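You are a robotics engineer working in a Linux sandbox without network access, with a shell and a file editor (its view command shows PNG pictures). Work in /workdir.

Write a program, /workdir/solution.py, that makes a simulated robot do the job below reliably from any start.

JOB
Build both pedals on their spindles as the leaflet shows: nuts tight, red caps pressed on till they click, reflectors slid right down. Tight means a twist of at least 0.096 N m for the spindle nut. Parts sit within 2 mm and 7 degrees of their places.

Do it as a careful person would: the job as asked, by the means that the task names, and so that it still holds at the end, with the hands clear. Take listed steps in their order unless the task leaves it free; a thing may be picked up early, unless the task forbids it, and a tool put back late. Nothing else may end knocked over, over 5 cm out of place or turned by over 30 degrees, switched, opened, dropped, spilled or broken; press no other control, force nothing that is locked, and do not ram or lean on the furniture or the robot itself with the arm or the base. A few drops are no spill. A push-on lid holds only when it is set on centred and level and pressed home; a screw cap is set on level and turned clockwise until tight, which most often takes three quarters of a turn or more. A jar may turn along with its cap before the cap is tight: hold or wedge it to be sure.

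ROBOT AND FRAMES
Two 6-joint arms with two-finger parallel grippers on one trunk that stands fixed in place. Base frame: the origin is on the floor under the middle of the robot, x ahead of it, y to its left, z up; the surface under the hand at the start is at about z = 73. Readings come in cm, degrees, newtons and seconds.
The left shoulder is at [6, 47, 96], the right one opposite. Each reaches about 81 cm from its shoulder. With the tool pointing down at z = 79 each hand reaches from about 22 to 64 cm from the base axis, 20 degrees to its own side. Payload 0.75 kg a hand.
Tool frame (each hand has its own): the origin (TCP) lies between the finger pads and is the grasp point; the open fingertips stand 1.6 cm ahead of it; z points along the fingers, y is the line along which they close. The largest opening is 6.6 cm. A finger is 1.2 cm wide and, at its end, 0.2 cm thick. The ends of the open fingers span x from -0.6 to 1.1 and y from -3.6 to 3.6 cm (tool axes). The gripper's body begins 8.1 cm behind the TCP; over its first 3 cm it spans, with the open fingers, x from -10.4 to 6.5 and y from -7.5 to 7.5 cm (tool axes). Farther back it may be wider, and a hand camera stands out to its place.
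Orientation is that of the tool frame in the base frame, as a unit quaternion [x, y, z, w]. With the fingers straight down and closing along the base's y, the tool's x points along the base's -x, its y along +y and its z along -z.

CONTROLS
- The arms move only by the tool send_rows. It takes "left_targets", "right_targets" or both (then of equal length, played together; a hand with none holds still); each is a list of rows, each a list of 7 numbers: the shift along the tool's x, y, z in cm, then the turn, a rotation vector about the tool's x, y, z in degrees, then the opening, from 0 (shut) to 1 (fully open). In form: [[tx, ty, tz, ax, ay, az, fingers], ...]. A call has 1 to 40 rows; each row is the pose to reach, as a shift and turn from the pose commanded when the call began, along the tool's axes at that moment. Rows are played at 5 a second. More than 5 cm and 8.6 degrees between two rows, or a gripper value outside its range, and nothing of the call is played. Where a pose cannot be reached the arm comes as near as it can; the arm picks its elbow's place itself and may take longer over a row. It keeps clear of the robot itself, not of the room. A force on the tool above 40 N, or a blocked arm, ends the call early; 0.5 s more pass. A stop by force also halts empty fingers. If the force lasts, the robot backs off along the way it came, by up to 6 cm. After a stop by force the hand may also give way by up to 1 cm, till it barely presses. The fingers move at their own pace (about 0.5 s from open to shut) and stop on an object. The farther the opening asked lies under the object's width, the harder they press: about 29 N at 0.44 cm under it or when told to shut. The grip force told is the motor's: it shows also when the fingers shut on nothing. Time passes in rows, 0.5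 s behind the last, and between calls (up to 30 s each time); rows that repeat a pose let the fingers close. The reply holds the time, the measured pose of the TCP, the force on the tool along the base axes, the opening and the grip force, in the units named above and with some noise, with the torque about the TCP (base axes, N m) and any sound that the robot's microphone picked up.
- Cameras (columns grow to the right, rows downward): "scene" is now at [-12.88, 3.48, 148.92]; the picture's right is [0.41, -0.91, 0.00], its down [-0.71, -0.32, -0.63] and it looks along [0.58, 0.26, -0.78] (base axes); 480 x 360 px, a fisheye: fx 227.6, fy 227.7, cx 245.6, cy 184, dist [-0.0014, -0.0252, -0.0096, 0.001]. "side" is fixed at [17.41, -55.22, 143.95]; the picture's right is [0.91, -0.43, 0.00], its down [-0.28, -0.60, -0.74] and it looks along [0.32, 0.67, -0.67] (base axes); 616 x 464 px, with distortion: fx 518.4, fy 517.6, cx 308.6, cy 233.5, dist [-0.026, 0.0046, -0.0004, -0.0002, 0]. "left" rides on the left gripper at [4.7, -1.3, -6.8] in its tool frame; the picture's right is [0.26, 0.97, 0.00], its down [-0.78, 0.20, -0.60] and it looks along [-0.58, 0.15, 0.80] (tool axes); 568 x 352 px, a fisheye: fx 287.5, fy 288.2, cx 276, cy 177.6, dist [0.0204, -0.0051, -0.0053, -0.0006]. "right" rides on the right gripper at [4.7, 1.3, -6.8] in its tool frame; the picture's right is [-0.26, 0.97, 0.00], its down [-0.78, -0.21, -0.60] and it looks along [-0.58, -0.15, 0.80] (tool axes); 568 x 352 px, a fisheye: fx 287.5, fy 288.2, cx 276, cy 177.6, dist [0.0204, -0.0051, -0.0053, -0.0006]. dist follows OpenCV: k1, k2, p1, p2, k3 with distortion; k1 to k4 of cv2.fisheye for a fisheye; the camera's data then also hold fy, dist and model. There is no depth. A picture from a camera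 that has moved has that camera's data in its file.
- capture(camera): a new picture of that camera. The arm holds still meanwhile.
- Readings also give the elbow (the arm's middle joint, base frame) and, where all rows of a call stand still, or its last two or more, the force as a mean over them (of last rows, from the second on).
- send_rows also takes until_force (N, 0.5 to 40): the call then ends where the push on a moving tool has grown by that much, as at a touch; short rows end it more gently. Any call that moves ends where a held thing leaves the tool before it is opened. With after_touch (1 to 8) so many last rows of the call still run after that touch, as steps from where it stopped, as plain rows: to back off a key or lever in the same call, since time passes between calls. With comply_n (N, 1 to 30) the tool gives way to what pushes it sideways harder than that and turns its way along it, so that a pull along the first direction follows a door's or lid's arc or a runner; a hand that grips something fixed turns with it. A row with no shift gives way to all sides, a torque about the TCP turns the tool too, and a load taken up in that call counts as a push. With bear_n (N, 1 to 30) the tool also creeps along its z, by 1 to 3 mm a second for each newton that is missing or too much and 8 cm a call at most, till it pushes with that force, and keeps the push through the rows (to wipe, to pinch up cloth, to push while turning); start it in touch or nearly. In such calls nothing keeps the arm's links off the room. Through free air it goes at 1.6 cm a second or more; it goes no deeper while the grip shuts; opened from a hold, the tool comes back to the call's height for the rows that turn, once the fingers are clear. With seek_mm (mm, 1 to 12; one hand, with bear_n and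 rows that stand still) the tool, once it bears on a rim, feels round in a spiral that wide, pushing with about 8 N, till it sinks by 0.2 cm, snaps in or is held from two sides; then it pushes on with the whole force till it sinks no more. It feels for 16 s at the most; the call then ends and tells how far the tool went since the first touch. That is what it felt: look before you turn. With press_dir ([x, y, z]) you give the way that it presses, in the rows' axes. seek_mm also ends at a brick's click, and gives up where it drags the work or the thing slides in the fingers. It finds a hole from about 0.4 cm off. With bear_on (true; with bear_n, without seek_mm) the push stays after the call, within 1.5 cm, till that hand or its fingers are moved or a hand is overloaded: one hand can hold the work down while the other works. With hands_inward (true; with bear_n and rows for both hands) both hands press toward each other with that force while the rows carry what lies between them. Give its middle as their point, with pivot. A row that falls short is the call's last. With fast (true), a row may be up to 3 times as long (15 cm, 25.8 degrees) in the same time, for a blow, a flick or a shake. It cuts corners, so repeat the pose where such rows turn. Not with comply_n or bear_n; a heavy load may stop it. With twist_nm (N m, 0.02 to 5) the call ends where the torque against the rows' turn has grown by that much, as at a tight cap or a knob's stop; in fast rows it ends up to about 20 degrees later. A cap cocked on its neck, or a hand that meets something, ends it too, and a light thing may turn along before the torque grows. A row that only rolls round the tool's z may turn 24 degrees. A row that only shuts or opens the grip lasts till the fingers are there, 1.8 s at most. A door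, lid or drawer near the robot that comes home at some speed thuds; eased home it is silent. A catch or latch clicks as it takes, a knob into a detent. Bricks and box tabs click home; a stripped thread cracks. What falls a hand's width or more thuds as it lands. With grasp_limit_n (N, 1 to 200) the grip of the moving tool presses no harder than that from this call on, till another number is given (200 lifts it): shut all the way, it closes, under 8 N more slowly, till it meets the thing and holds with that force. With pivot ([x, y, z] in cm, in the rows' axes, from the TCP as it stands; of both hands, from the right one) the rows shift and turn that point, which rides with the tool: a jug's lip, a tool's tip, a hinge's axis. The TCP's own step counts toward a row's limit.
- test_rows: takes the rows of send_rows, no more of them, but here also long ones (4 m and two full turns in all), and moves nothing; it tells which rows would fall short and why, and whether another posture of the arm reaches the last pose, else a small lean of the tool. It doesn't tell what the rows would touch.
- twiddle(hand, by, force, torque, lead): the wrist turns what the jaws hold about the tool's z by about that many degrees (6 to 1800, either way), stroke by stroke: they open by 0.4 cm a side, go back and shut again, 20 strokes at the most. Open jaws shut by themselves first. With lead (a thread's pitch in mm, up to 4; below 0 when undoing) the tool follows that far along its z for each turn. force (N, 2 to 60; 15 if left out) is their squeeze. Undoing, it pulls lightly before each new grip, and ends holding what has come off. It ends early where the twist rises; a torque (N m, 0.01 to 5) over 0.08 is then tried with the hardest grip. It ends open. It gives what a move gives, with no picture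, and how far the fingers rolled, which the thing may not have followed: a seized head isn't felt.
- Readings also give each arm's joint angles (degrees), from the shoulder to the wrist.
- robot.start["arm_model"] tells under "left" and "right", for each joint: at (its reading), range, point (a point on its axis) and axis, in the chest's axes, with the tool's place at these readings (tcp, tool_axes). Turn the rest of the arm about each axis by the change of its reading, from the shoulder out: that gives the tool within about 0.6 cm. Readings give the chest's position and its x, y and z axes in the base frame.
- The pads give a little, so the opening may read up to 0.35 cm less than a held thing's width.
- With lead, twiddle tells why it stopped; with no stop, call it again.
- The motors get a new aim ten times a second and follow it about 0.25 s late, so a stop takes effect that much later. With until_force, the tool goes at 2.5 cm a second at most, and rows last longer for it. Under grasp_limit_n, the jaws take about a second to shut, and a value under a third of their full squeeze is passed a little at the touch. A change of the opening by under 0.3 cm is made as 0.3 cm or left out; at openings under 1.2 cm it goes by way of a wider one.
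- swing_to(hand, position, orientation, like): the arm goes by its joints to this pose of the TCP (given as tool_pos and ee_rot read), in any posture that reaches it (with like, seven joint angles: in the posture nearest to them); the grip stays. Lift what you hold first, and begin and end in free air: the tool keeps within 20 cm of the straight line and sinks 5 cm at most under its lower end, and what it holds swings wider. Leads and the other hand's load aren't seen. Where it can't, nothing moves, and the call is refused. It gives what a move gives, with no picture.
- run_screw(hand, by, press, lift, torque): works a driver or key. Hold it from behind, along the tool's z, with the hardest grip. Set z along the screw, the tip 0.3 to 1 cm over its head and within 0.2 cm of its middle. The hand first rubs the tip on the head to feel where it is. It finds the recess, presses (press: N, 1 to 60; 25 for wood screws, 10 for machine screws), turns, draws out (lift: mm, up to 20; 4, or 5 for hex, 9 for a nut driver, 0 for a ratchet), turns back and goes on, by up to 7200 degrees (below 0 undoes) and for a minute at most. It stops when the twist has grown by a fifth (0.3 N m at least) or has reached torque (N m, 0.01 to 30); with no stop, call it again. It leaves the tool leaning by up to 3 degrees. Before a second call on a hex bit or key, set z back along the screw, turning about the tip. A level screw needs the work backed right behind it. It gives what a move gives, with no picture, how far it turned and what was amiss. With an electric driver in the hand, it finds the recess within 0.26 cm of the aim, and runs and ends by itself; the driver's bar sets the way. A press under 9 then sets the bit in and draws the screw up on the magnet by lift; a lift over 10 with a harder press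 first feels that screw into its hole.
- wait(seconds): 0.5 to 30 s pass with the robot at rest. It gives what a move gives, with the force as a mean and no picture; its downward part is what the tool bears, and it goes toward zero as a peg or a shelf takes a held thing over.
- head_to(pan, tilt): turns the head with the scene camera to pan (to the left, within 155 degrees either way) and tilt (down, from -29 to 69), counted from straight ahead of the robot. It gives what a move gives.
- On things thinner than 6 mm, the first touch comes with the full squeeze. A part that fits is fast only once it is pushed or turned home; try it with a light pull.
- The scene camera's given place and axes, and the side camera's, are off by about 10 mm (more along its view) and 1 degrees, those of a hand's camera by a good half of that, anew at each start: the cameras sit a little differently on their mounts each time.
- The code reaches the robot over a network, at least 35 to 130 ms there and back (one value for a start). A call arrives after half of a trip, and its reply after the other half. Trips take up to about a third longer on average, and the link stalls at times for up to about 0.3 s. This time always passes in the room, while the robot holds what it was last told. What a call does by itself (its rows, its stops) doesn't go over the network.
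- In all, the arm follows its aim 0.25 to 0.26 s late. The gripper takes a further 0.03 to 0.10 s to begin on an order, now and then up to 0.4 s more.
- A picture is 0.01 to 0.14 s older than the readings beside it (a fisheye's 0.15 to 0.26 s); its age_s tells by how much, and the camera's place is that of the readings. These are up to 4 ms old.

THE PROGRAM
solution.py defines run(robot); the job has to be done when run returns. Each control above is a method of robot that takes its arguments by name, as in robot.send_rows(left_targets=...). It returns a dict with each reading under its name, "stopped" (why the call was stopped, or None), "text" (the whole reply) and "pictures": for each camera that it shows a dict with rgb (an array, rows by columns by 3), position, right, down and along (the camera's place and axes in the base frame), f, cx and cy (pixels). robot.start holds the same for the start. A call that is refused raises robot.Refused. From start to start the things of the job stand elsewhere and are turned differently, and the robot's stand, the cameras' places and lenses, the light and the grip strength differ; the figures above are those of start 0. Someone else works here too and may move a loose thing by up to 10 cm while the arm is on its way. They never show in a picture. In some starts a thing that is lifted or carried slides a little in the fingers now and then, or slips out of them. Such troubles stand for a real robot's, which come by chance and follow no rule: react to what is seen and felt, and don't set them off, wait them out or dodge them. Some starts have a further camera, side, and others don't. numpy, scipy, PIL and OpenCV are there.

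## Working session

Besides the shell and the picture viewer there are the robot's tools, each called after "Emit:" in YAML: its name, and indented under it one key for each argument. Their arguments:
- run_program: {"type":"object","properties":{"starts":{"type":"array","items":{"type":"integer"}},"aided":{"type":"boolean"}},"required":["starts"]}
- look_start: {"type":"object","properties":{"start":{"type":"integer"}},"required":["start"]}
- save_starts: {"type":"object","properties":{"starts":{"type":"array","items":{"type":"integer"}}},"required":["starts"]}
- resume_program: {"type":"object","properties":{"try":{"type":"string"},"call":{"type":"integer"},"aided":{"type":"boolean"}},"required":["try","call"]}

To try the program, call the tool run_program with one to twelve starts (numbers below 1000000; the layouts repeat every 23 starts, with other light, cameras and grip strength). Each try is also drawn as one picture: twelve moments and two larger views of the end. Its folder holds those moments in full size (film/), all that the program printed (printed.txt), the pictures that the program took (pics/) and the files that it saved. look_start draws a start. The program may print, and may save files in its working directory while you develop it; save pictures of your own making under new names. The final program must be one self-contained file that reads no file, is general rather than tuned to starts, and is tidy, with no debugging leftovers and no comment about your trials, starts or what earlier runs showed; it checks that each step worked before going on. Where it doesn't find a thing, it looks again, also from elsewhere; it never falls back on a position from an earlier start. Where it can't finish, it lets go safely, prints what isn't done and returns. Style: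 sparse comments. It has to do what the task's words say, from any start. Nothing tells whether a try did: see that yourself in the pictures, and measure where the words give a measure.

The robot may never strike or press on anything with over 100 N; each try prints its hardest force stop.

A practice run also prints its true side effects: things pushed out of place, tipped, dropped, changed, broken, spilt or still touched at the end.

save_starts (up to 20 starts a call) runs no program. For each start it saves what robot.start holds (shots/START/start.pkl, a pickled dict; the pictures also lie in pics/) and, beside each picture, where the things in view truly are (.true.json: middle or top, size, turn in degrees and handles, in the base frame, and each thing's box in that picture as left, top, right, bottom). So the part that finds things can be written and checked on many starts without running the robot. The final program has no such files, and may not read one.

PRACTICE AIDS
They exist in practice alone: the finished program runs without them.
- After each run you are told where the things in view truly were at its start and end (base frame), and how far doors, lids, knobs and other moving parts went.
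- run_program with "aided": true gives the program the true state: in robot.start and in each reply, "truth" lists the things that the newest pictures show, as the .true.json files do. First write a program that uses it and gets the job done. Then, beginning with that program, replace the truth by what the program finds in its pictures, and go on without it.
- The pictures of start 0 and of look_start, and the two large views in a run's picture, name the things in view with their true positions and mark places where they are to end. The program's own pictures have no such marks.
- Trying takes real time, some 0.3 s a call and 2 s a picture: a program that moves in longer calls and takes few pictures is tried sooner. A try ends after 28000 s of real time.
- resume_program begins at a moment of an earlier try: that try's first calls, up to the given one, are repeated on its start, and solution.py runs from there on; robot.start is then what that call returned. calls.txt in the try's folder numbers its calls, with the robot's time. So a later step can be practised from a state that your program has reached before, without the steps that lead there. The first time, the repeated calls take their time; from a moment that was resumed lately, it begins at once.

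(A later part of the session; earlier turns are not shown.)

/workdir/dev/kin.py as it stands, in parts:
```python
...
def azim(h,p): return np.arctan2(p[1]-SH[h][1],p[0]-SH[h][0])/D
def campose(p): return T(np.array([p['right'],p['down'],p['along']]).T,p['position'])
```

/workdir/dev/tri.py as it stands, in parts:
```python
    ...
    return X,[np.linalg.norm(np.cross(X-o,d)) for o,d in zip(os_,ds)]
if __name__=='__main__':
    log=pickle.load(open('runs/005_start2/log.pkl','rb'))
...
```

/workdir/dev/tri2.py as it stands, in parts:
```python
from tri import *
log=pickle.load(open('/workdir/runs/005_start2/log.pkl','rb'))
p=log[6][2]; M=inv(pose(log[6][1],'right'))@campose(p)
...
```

View /tmp/a.png

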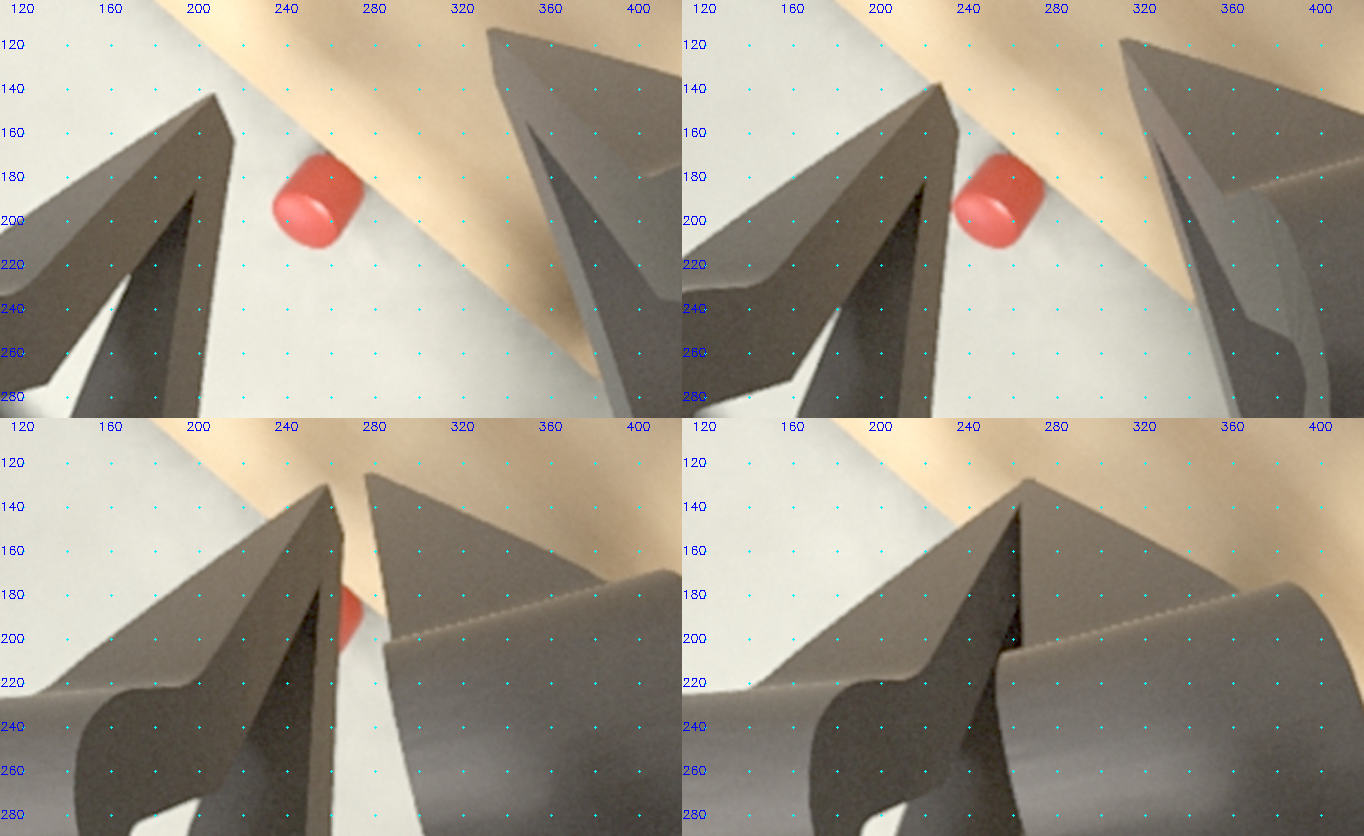

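```bash
mkdir -p /workdir/src; cd /workdir; cat > src/a_geom.py <<'EOF'
"""Builds a pair of pedals on their spindles: bodies, bearings, nuts, caps, reflectors.

Lengths are in cm, angles in degrees. Poses are 4x4 matrices in the board's frame, whose origin
lies on the board under the middle of the spindle holder. The arms' readings are too coarse for
these fits, so each picture of a hand camera is matched against a model of the parts.
"""
import itertools

import cv2
import numpy as np
from scipy import ndimage
from scipy.spatial.transform import Rotation

DEG = np.pi / 180
EX, EY, EZ = np.eye(3)
HANDS = ("left", "right")


def rx(a):
    c, s = np.cos(a * DEG), np.sin(a * DEG)
    return np.array([[1, 0, 0], [0, c, -s], [0, s, c]])


def ry(a):
    c, s = np.cos(a * DEG), np.sin(a * DEG)
    return np.array([[c, 0, s], [0, 1, 0], [-s, 0, c]])


def rz(a):
    c, s = np.cos(a * DEG), np.sin(a * DEG)
    return np.array([[c, -s, 0], [s, c, 0], [0, 0, 1]])


def rot(vector):
    return cv2.Rodrigues(np.asarray(vector, float) * DEG)[0]


def rotvec(R):
    return Rotation.from_matrix(R).as_rotvec() / DEG


def pose(p=(0, 0, 0), R=None):
    M = np.eye(4)
    M[:3, 3] = p
    if R is not None:
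        M[:3, :3] = R
    return M


def inv(M):
    return pose(-M[:3, :3].T @ M[:3, 3], M[:3, :3].T)


def apply(M, points):
    return np.asarray(points, float) @ M[:3, :3].T + M[:3, 3]


def step(x):
    """The pose for a shift x[:3] and a rotation vector x[3:]."""
    return pose(x[:3], rot(x[3:]))


def unstep(M):
    return np.r_[M[:3, 3], rotvec(M[:3, :3])]


def norm(v):
    return np.linalg.norm(v, axis=-1)


def unit(v):
    return v / np.maximum(norm(v), 1e-12)[..., None]


def wrap(a, period=360):
    return (a + period / 2) % period - period / 2


def heading(v):
    return np.arctan2(v[1], v[0]) / DEG


def angle(a, b):
    return np.arccos(np.clip(unit(a) @ unit(b), -1, 1)) / DEG


def swing(a, b):
    """The shortest rotation that takes direction a to direction b."""
    axis = np.cross(a, b)
    if norm(axis) < 1e-9:
        axis = np.cross(a, EY if abs(a[1]) < 0.9 else EX)
    return rot(unit(axis) * angle(a, b))


def about(point, R):
    return pose(point - R @ point, R)


def aim(azimuth, tilt, flip):
    """Tool axes with level jaws, tilted from straight down; flip puts the camera on top."""
    return rz(azimuth) @ ry(180 - tilt) @ rz(180 if flip else 0)


EOF
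cat > src/b_view.py <<'EOF'
class View:
    """One picture, with the lens model and the camera's pose."""

    def __init__(self, picture):
        self.rgb = picture["rgb"].astype(np.float32)
        self.f = np.array([picture["f"], picture.get("fy", picture["f"])])
        self.c = np.array([picture["cx"], picture["cy"]])
        self.k = np.asarray(picture.get("dist", np.zeros(4)))[:4]
        self.size = np.array(self.rgb.shape[1::-1])
        axes = np.array([picture["right"], picture["down"], picture["along"]]).T
        self.told = pose(picture["position"], Rotation.from_matrix(axes).as_matrix())
        self.pose = self.told
        self.smooth = cv2.GaussianBlur(self.rgb, (0, 0), 0.8)
        self.tone = tone(self.smooth)
        self.hidden = np.zeros(self.rgb.shape[:2], bool)

    def _bend(self, t):
        t2 = t * t
        return 1 + t2 * (self.k[0] + t2 * (self.k[1] + t2 * (self.k[2] + t2 * self.k[3])))

    def pixels(self, X):
        r = np.maximum(np.hypot(X[..., 0], X[..., 1]), 1e-9)
        t = np.arctan2(r, X[..., 2])
        return X[..., :2] * (t * self._bend(np.minimum(t, 1.3)) / r)[..., None] * self.f + self.c

    def rays(self, uv):
        x = (np.asarray(uv, float) - self.c) / self.f
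        bent = np.maximum(norm(x), 1e-9)
        t = bent
        for _ in range(4):
            t = bent / self._bend(np.minimum(t, 1.3))
        return np.concatenate([x * (np.sin(t) / bent)[..., None], np.cos(t)[..., None]], -1)

    def project(self, points):
        return self.pixels(apply(inv(self.pose), points))

    def at_height(self, uv, z):
        d = self.rays(uv) @ self.pose[:3, :3].T
        return self.pose[:3, 3] + d * ((z - self.pose[2, 3]) / np.minimum(d[..., 2], -1e-3))[..., None]

    def shows(self, uv, margin=4):
        inside = np.all((uv >= margin) & (uv <= self.size - 1 - margin), -1)
        inside &= norm((uv - self.c) / self.f) < 1.04
        ij = np.clip(np.round(uv), 0, self.size - 1).astype(int)
        return inside & ~self.hidden[ij[..., 1], ij[..., 0]]

    def normals(self, X, tangent):
        """Pixels of edge points, the edge's normal there, and the pixels per cm along it."""
        uv = self.pixels(X)
        along = (self.pixels(X + 0.01 * tangent) - uv) / 0.01
        return uv, unit(along)[:, ::-1] * [-1, 1], norm(along)

    def slopes(self, X, normal):
        """How far an edge moves along its normal for each cm that its point moves."""
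        uv = self.pixels(X)
        return np.stack([np.sum((self.pixels(X + 0.001 * e) - uv) * normal, 1) for e in np.eye(3)], 1) / 0.001

    def profiles(self, image, uv, normal, offsets):
        line = uv[:, None] + offsets[..., None] * normal[:, None]
        side = normal[:, None, ::-1] * [1, -1]
        taps = [(line + s * side).astype(np.float32) for s in (-1.3, 0, 1.3)]
        return sum(cv2.remap(image, t, None, cv2.INTER_LINEAR, borderMode=cv2.BORDER_REPLICATE) for t in taps) / 3

    def edges(self, uv, normal, change, span):
        """Searches along each normal for the expected change of tone: offsets, and which were found."""
        offsets = np.arange(-span - 2, span + 3, dtype=float)
        size = norm(change)
        level = np.einsum("nkc,nc->nk", self.profiles(self.tone, uv, normal, offsets[None]), unit(change))
        rise = (level[:, 4:] - level[:, :-4]) / size[:, None]
        offsets = offsets[2:-2]
        peak = np.zeros(rise.shape, bool)
        peak[:, 1:-1] = (rise[:, 1:-1] >= rise[:, :-2]) & (rise[:, 1:-1] > rise[:, 2:])
        peak &= self.shows(uv[:, None] + offsets[:, None] * normal[:, None], 2)
        score = np.where(peak, np.minimum(rise, 0.6 + 0.1 * rise) * (1 - 0.5 * (offsets / span) ** 2), 0)
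        best = score.argmax(1)
        found = score.max(1) > 0.14
        at = offsets[best]
        taps = np.arange(-2.5, 2.6, 0.5)
        for _ in range(3):
            rgb = self.profiles(self.rgb, uv, normal, at[:, None] + taps)
            rise = np.einsum("nkc,nc->nk", np.diff(rgb, axis=1), unit(rgb[:, -2:].sum(1) - rgb[:, :2].sum(1)))
            weight = np.maximum(rise, 0) * np.hanning(len(taps) + 3)[2:-2] + 1e-6
            at = at + np.clip(1.5 * (weight @ (taps[1:] - 0.25)) / weight.sum(1), -1, 1)
        return at, found & (np.abs(at - offsets[best]) < 2.2)


def tone(rgb):
    """Two colour ratios and the brightness, on a log scale: light and shade change them little."""
    r, g, b = np.moveaxis(np.log(np.asarray(rgb, np.float32) + 14), -1, 0)
    return np.stack([1.5 * (r - g), g - b, 0.5 * g], -1)


def robust(residual, scale):
    return 1 / (1 + (residual / scale) ** 2) ** 2


EOF
cat > dev/lib.py <<'EOF'
import glob,pickle,sys,time
for _f in sorted(glob.glob('/workdir/src/*.py')): exec(compile(open(_f).read(),_f,'exec'))
np.set_printoptions(precision=3,suppress=True,linewidth=200)
def rpose(r,h): return pose(r[h+'_tool_pos'],Rotation.from_quat(r[h+'_ee_rot']).as_matrix())
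EOF
cat > dev/fingerba.py <<'EOF'
from lib import *
from scipy.optimize import least_squares
NOM={'left':pose([4.74,-1.26,-6.76],Rotation.from_matrix([[.2553,-.7752,-.577],[.9669,.205,.1525],[0,-.5967,.8024]]).as_matrix()),
     'right':pose([4.74,1.26,-6.76],Rotation.from_matrix([[-.2553,-.7752,-.577],[.9669,-.205,-.1525],[0,-.5967,.8024]]).as_matrix())}
data=[]
for run in sorted(glob.glob('/workdir/runs/005_*')):
    log=pickle.load(open(run+'/log.pkl','rb'))
    for h in HANDS:
        es=[e for e in log[1:] if e[0]==h]
        i=[k for k,e in enumerate(es) if e[3] is None][0]
        data.append((run,h,[(View(e[2]),e[1][h+'_width']) for e in [es[0]]+es[i-1:i+3]]))
# lines for +y finger: outer, tip, far
L=np.array([[[.6,.13,1.55],[1.45,1.65,-2.2]],[[.52,0,1.6],[-.3,0,1.6]],[[-.45,.02,1.4],[-.8,.6,-4.0]]])
def samples(L,w,cam):
    P=[];Tn=[];In=[];idx=[]
    for s in (1,-1):
        for k,(a,b) in enumerate(L):
            if k>0 and s*cam[1]>w/2-0.1: n=0 if k>0 else n
            else: n=(24,6,30)[k]
            for t in np.linspace(0.03,1,n):
                P.append((a+(b-a)*t+[0,w/2,0])*[1,s,1]); Tn.append(unit(b-a)*[1,s,1]); In.append((np.array([[.1,-.3,-.5],[0,.1,-.5],[.3,.3,0]])[k])*[1,s,1]); idx.append((s,k,t))
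    return np.array(P),np.array(Tn),np.array(In),np.array(idx)
CH=tone([35,33,32])-tone([170,160,130])
def match(v,w,M,L,span):
    P,Tn,In,idx=samples(L,w,M[:3,3]); C=inv(M); X=apply(C,P)
    uv,n,_=v.normals(X,Tn@C[:3,:3].T); n*=np.sign(np.sum((v.pixels(apply(C,P+In*.1))-uv)*n,1))[:,None]
    at,ok=v.edges(uv,n,np.tile([0,0,CH[2]],(len(uv),1)),span); ok&=v.shows(uv)
    return X[ok],n[ok],at[ok],(uv+at[:,None]*n)[ok],idx[ok]
def fitm(pics,h,L,M=None):
    spans=(4,3,3)
    if M is None:
        best=-1e9; v,w=pics[1]; P,Tn,In,idx=samples(L,w,np.zeros(3)); br=cv2.GaussianBlur(v.tone[...,2],(0,0),3)
        for d in itertools.product(np.arange(-1.4,1.5,.2),repeat=3):
            C=inv(pose(d)@NOM[h]); X=apply(C,P); uv,n,_=v.normals(X,Tn@C[:3,:3].T); n*=np.sign(np.sum((v.pixels(apply(C,P+In*.1))-uv)*n,1))[:,None]
            g=cv2.remap(br,(uv[:,None]+n[:,None]*np.array([-4,4])[:,None]).astype(np.float32),None,1,borderMode=1); s=np.sum(np.minimum(g[:,0]-g[:,1],.5))
            if s>best: best,M=s,pose(d)@NOM[h]
        spans=(14,10,8,6,4,4,3)
    for span in spans:
        Js=[];rs=[]
        for v,w in pics:
            X,n,at,_,_=match(v,w,M,L,span); g=v.slopes(X,n); Js.append(-np.c_[g,np.cross(X,g)*DEG]); rs.append(at)
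        J=np.vstack(Js); r=np.concatenate(rs); x0=unstep(inv(NOM[h])@M); Pr=np.diag(1/np.array([.6,.6,.6,.5,.5,.5])**2)*20; x=np.zeros(6)
        for it in range(6):
            W=robust(r-J@x,max(1,span/3)) if it else np.ones(len(r)); x=np.linalg.solve(J.T@(J*W[:,None])+Pr,J.T@(W*r)-Pr@x0)
        M=M@step(x)
    return M,np.median(np.abs(r-J@x)),len(r)
if __name__=='__main__':
  Ms=[None]*len(data)
  for rnd in range(4):
    obs=[]
    for i,(run,h,pics) in enumerate(data):
        Ms[i],e,n=fitm(pics,h,L,Ms[i])
        if rnd==3: print(run[-6:],h,unstep(inv(NOM[h])@Ms[i]),round(e,2),n)
        for v,w in pics: obs.append((i,v,w)+match(v,w,Ms[i],L,5 if rnd<2 else 3))
    def res(x):
        Lx=L+x[:18].reshape(3,2,3); out=[]
        for i,v,w,X,n,at,uv,idx in obs:
            k=idx[:,1].astype(int); P=Lx[k,0]+(Lx[k,1]-Lx[k,0])*idx[:,2:]+[0,w/2*(1+x[18]),0]; P[:,1]*=idx[:,0]
            out.append(np.sum((v.pixels(apply(inv(Ms[i]@step(x[19+6*i:25+6*i])),P))-uv)*n,1))
        pr=[unstep(inv(NOM[d[1]])@Ms[i]@step(x[19+6*i:25+6*i]))/np.array([.6,.6,.6,.5,.5,.5]) for i,d in enumerate(data)]
        return np.concatenate(out+pr+[x[:18]*2,[x[18]*1e4,(Lx[1,0,2]-1.6)*30,(Lx[1,0,0]+Lx[1,1,0]-.2)*3]])
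    s=least_squares(res,np.zeros(19+6*len(data)),loss='soft_l1',f_scale=.7,max_nfev=15)
    L=L+s.x[:18].reshape(3,2,3); Ms=[M@step(s.x[19+6*i:25+6*i]) for i,M in enumerate(Ms)]
    print(np.median(np.abs(s.fun)),L.reshape(3,6))
  pickle.dump((L,{(d[0],d[1]):M for d,M in zip(data,Ms)}),open('/tmp/mounts.pkl','wb'))
  ims=[]
  for i,v,w,X,n,at,uv,idx in obs[1::7][:6]:
    im=v.rgb[...,::-1].astype(np.uint8).copy()
    for p,a in zip(uv,at): cv2.circle(im,(int(p[0]+.5),int(p[1]+.5)),1,(0,255,0) if abs(a)<.7 else (0,0,255),-1)
    ims.append(im[60:])
  cv2.imwrite('/tmp/a.png',np.vstack([np.hstack(ims[k:k+2]) for k in (0,2,4)]))
EOF
cd dev; time python3 fingerba.py
```

```text
0.1428828639960411 [[ 1.571  0.799 -0.082  2.295  2.249 -3.519]
 [-0.303 -0.013  1.603 -1.562 -0.018  1.583]
 [-0.203  0.514 -3.066  0.452 -0.26   3.266]]
0.20207061253938585 [[ 1.464  1.02  -0.249  2.194  2.63  -3.894]
 [-0.116  0.031  1.594  0.148  0.19   2.524]
 [-0.563  0.711 -4.874  0.956 -1.081 11.099]]
0.14003970429418633 [[ 1.383  1.124 -0.217  2.173  2.801 -4.131]
 [-0.153 -0.006  1.601  0.389  0.064  2.269]
 [-0.628  0.662 -4.694  0.672 -0.927 11.179]]
start1 left [ 0.615 -0.262  0.892 -0.122  0.01  -0.106] 0.19 258
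start1 right [ 0.165  0.049  0.325 -0.027  0.101 -0.232] 0.15 284
start2 left [-0.042 -0.09  -0.213 -0.088  0.033 -0.058] 0.18 278
start2 right [ 0.109 -0.195 -0.723  0.082  0.026 -0.35 ] 0.24 275
start3 left [ 0.203  0.196 -0.236 -0.045  0.036 -0.309] 0.29 251
start3 right [ 0.213  0.313  0.761 -0.062 -0.06   0.414] 0.15 264
start7 left [-0.001 -0.343  0.103  0.086  0.208 -0.599] 0.34 277
start7 right [-0.091  0.21  -1.061  0.     0.04  -0.121] 0.23 282
0.13166537355254526 [[ 1.417  1.185 -0.276  2.298  3.047 -4.629]
 [-0.288 -0.012  1.602  0.467 -0.008  1.991]
 [-0.615  0.641 -4.706  0.488 -0.804 11.169]]
real	0m13.247s
user	0m18.224s
sys	0m0.407s
```

View /tmp/a.png

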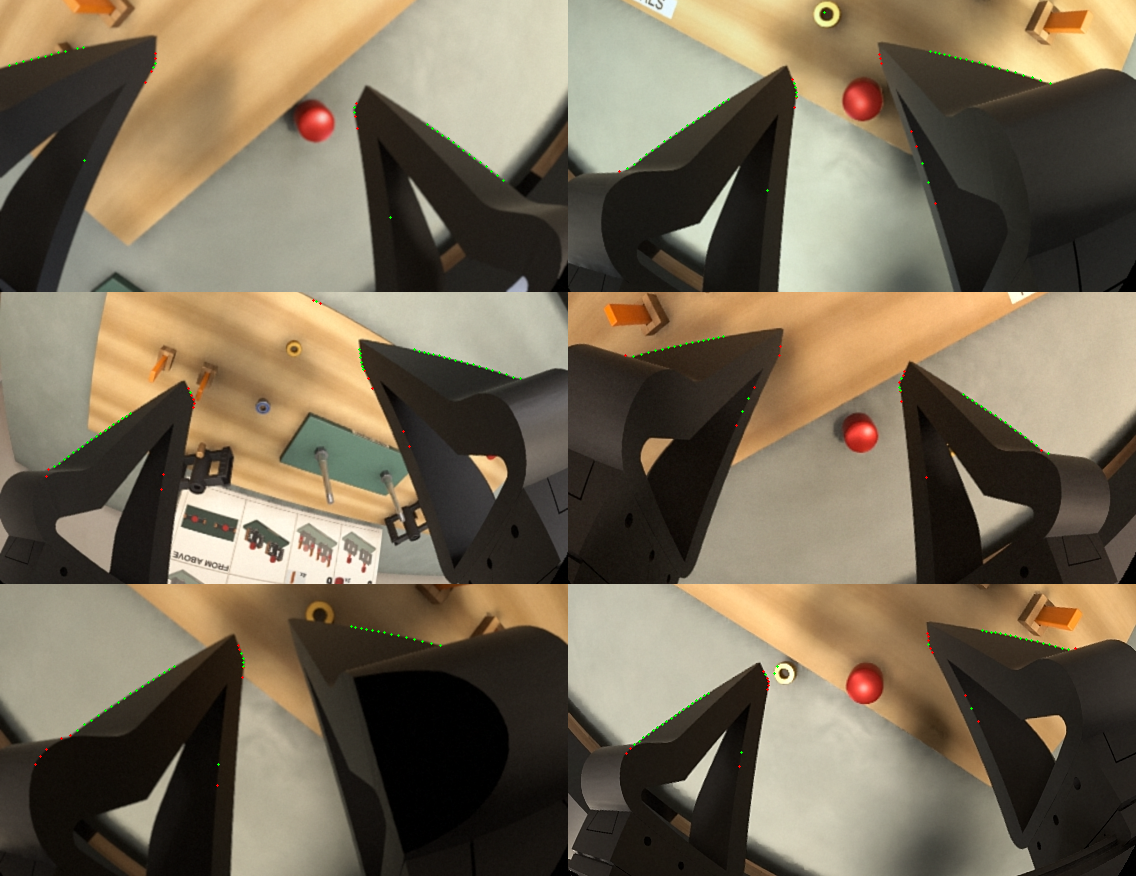

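```bash
cd /workdir/dev; python3 - <<'EOF'
s=open('fingerba.py').read()
s=s.replace("[x[:18]*2,","[x[:18]*np.array([1,1,300,1,1,300,300,3,3,300,3,3,1,1,300,1,1,300]),")
s=s.replace("[[-.45,.02,1.4],[-.8,.6,-4.0]]","[[-.45,.02,1.4],[-1.3,.5,-4.0]]")
s=s.replace("5 if rnd<2 else 3","(25,10,4,3,3)[rnd]").replace("range(4):\n    obs","range(5):\n    obs").replace("rnd==3","rnd==4")
open('fingerba.py','w').write(s)
EOF
python3 fingerba.py
```

```text
0.24863599598574906 [[ 0.685  0.2    1.543  1.459  1.819 -2.2  ]
 [ 0.52   0.025  1.564 -0.3    0.015  1.535]
 [-0.333  0.027  1.4   -2.184  0.589 -4.014]]
0.10701317260818777 [[ 0.731  0.188  1.543  1.496  1.823 -2.2  ]
 [ 0.52   0.002  1.495 -0.3   -0.012  1.441]
 [-0.259  0.005  1.4   -2.205  0.558 -4.014]]
0.09261440357448336 [[ 0.997  0.233  1.543  1.74   1.881 -2.2  ]
 [ 0.52  -0.01   1.604 -0.3   -0.014  1.511]
 [-0.048  0.008  1.4   -2.039  0.567 -4.014]]
0.08991645674496843 [[ 1.065  0.248  1.543  1.807  1.895 -2.2  ]
 [ 0.52  -0.022  1.602 -0.3    0.033  1.625]
 [ 0.003  0.011  1.4   -1.99   0.57  -4.014]]
start1 left [ 0.621 -0.206  0.73  -0.161  0.081 -0.088] 0.11 563
start1 right [ 0.155  0.115  0.148  0.018  0.026 -0.239] 0.07 532
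start2 left [-0.041 -0.004 -0.463 -0.089  0.169 -0.012] 0.1 531
start2 right [ 0.12  -0.097 -1.016  0.145 -0.25  -0.447] 0.15 502
start3 left [ 0.193  0.361 -0.777 -0.06  -0.105 -0.574] 0.13 553
start3 right [ 0.233  0.376  0.586 -0.017 -0.281  0.389] 0.13 523
start7 left [-0.033 -0.275 -0.103  0.087  0.492 -0.588] 0.19 548
start7 right [-0.098  0.343 -1.493 -0.017  0.002 -0.087] 0.1 540
0.0921686389131102 [[ 1.044  0.243  1.543  1.785  1.892 -2.2  ]
 [ 0.52  -0.028  1.604 -0.3    0.045  1.569]
 [-0.014  0.01   1.4   -2.006  0.569 -4.014]]
```

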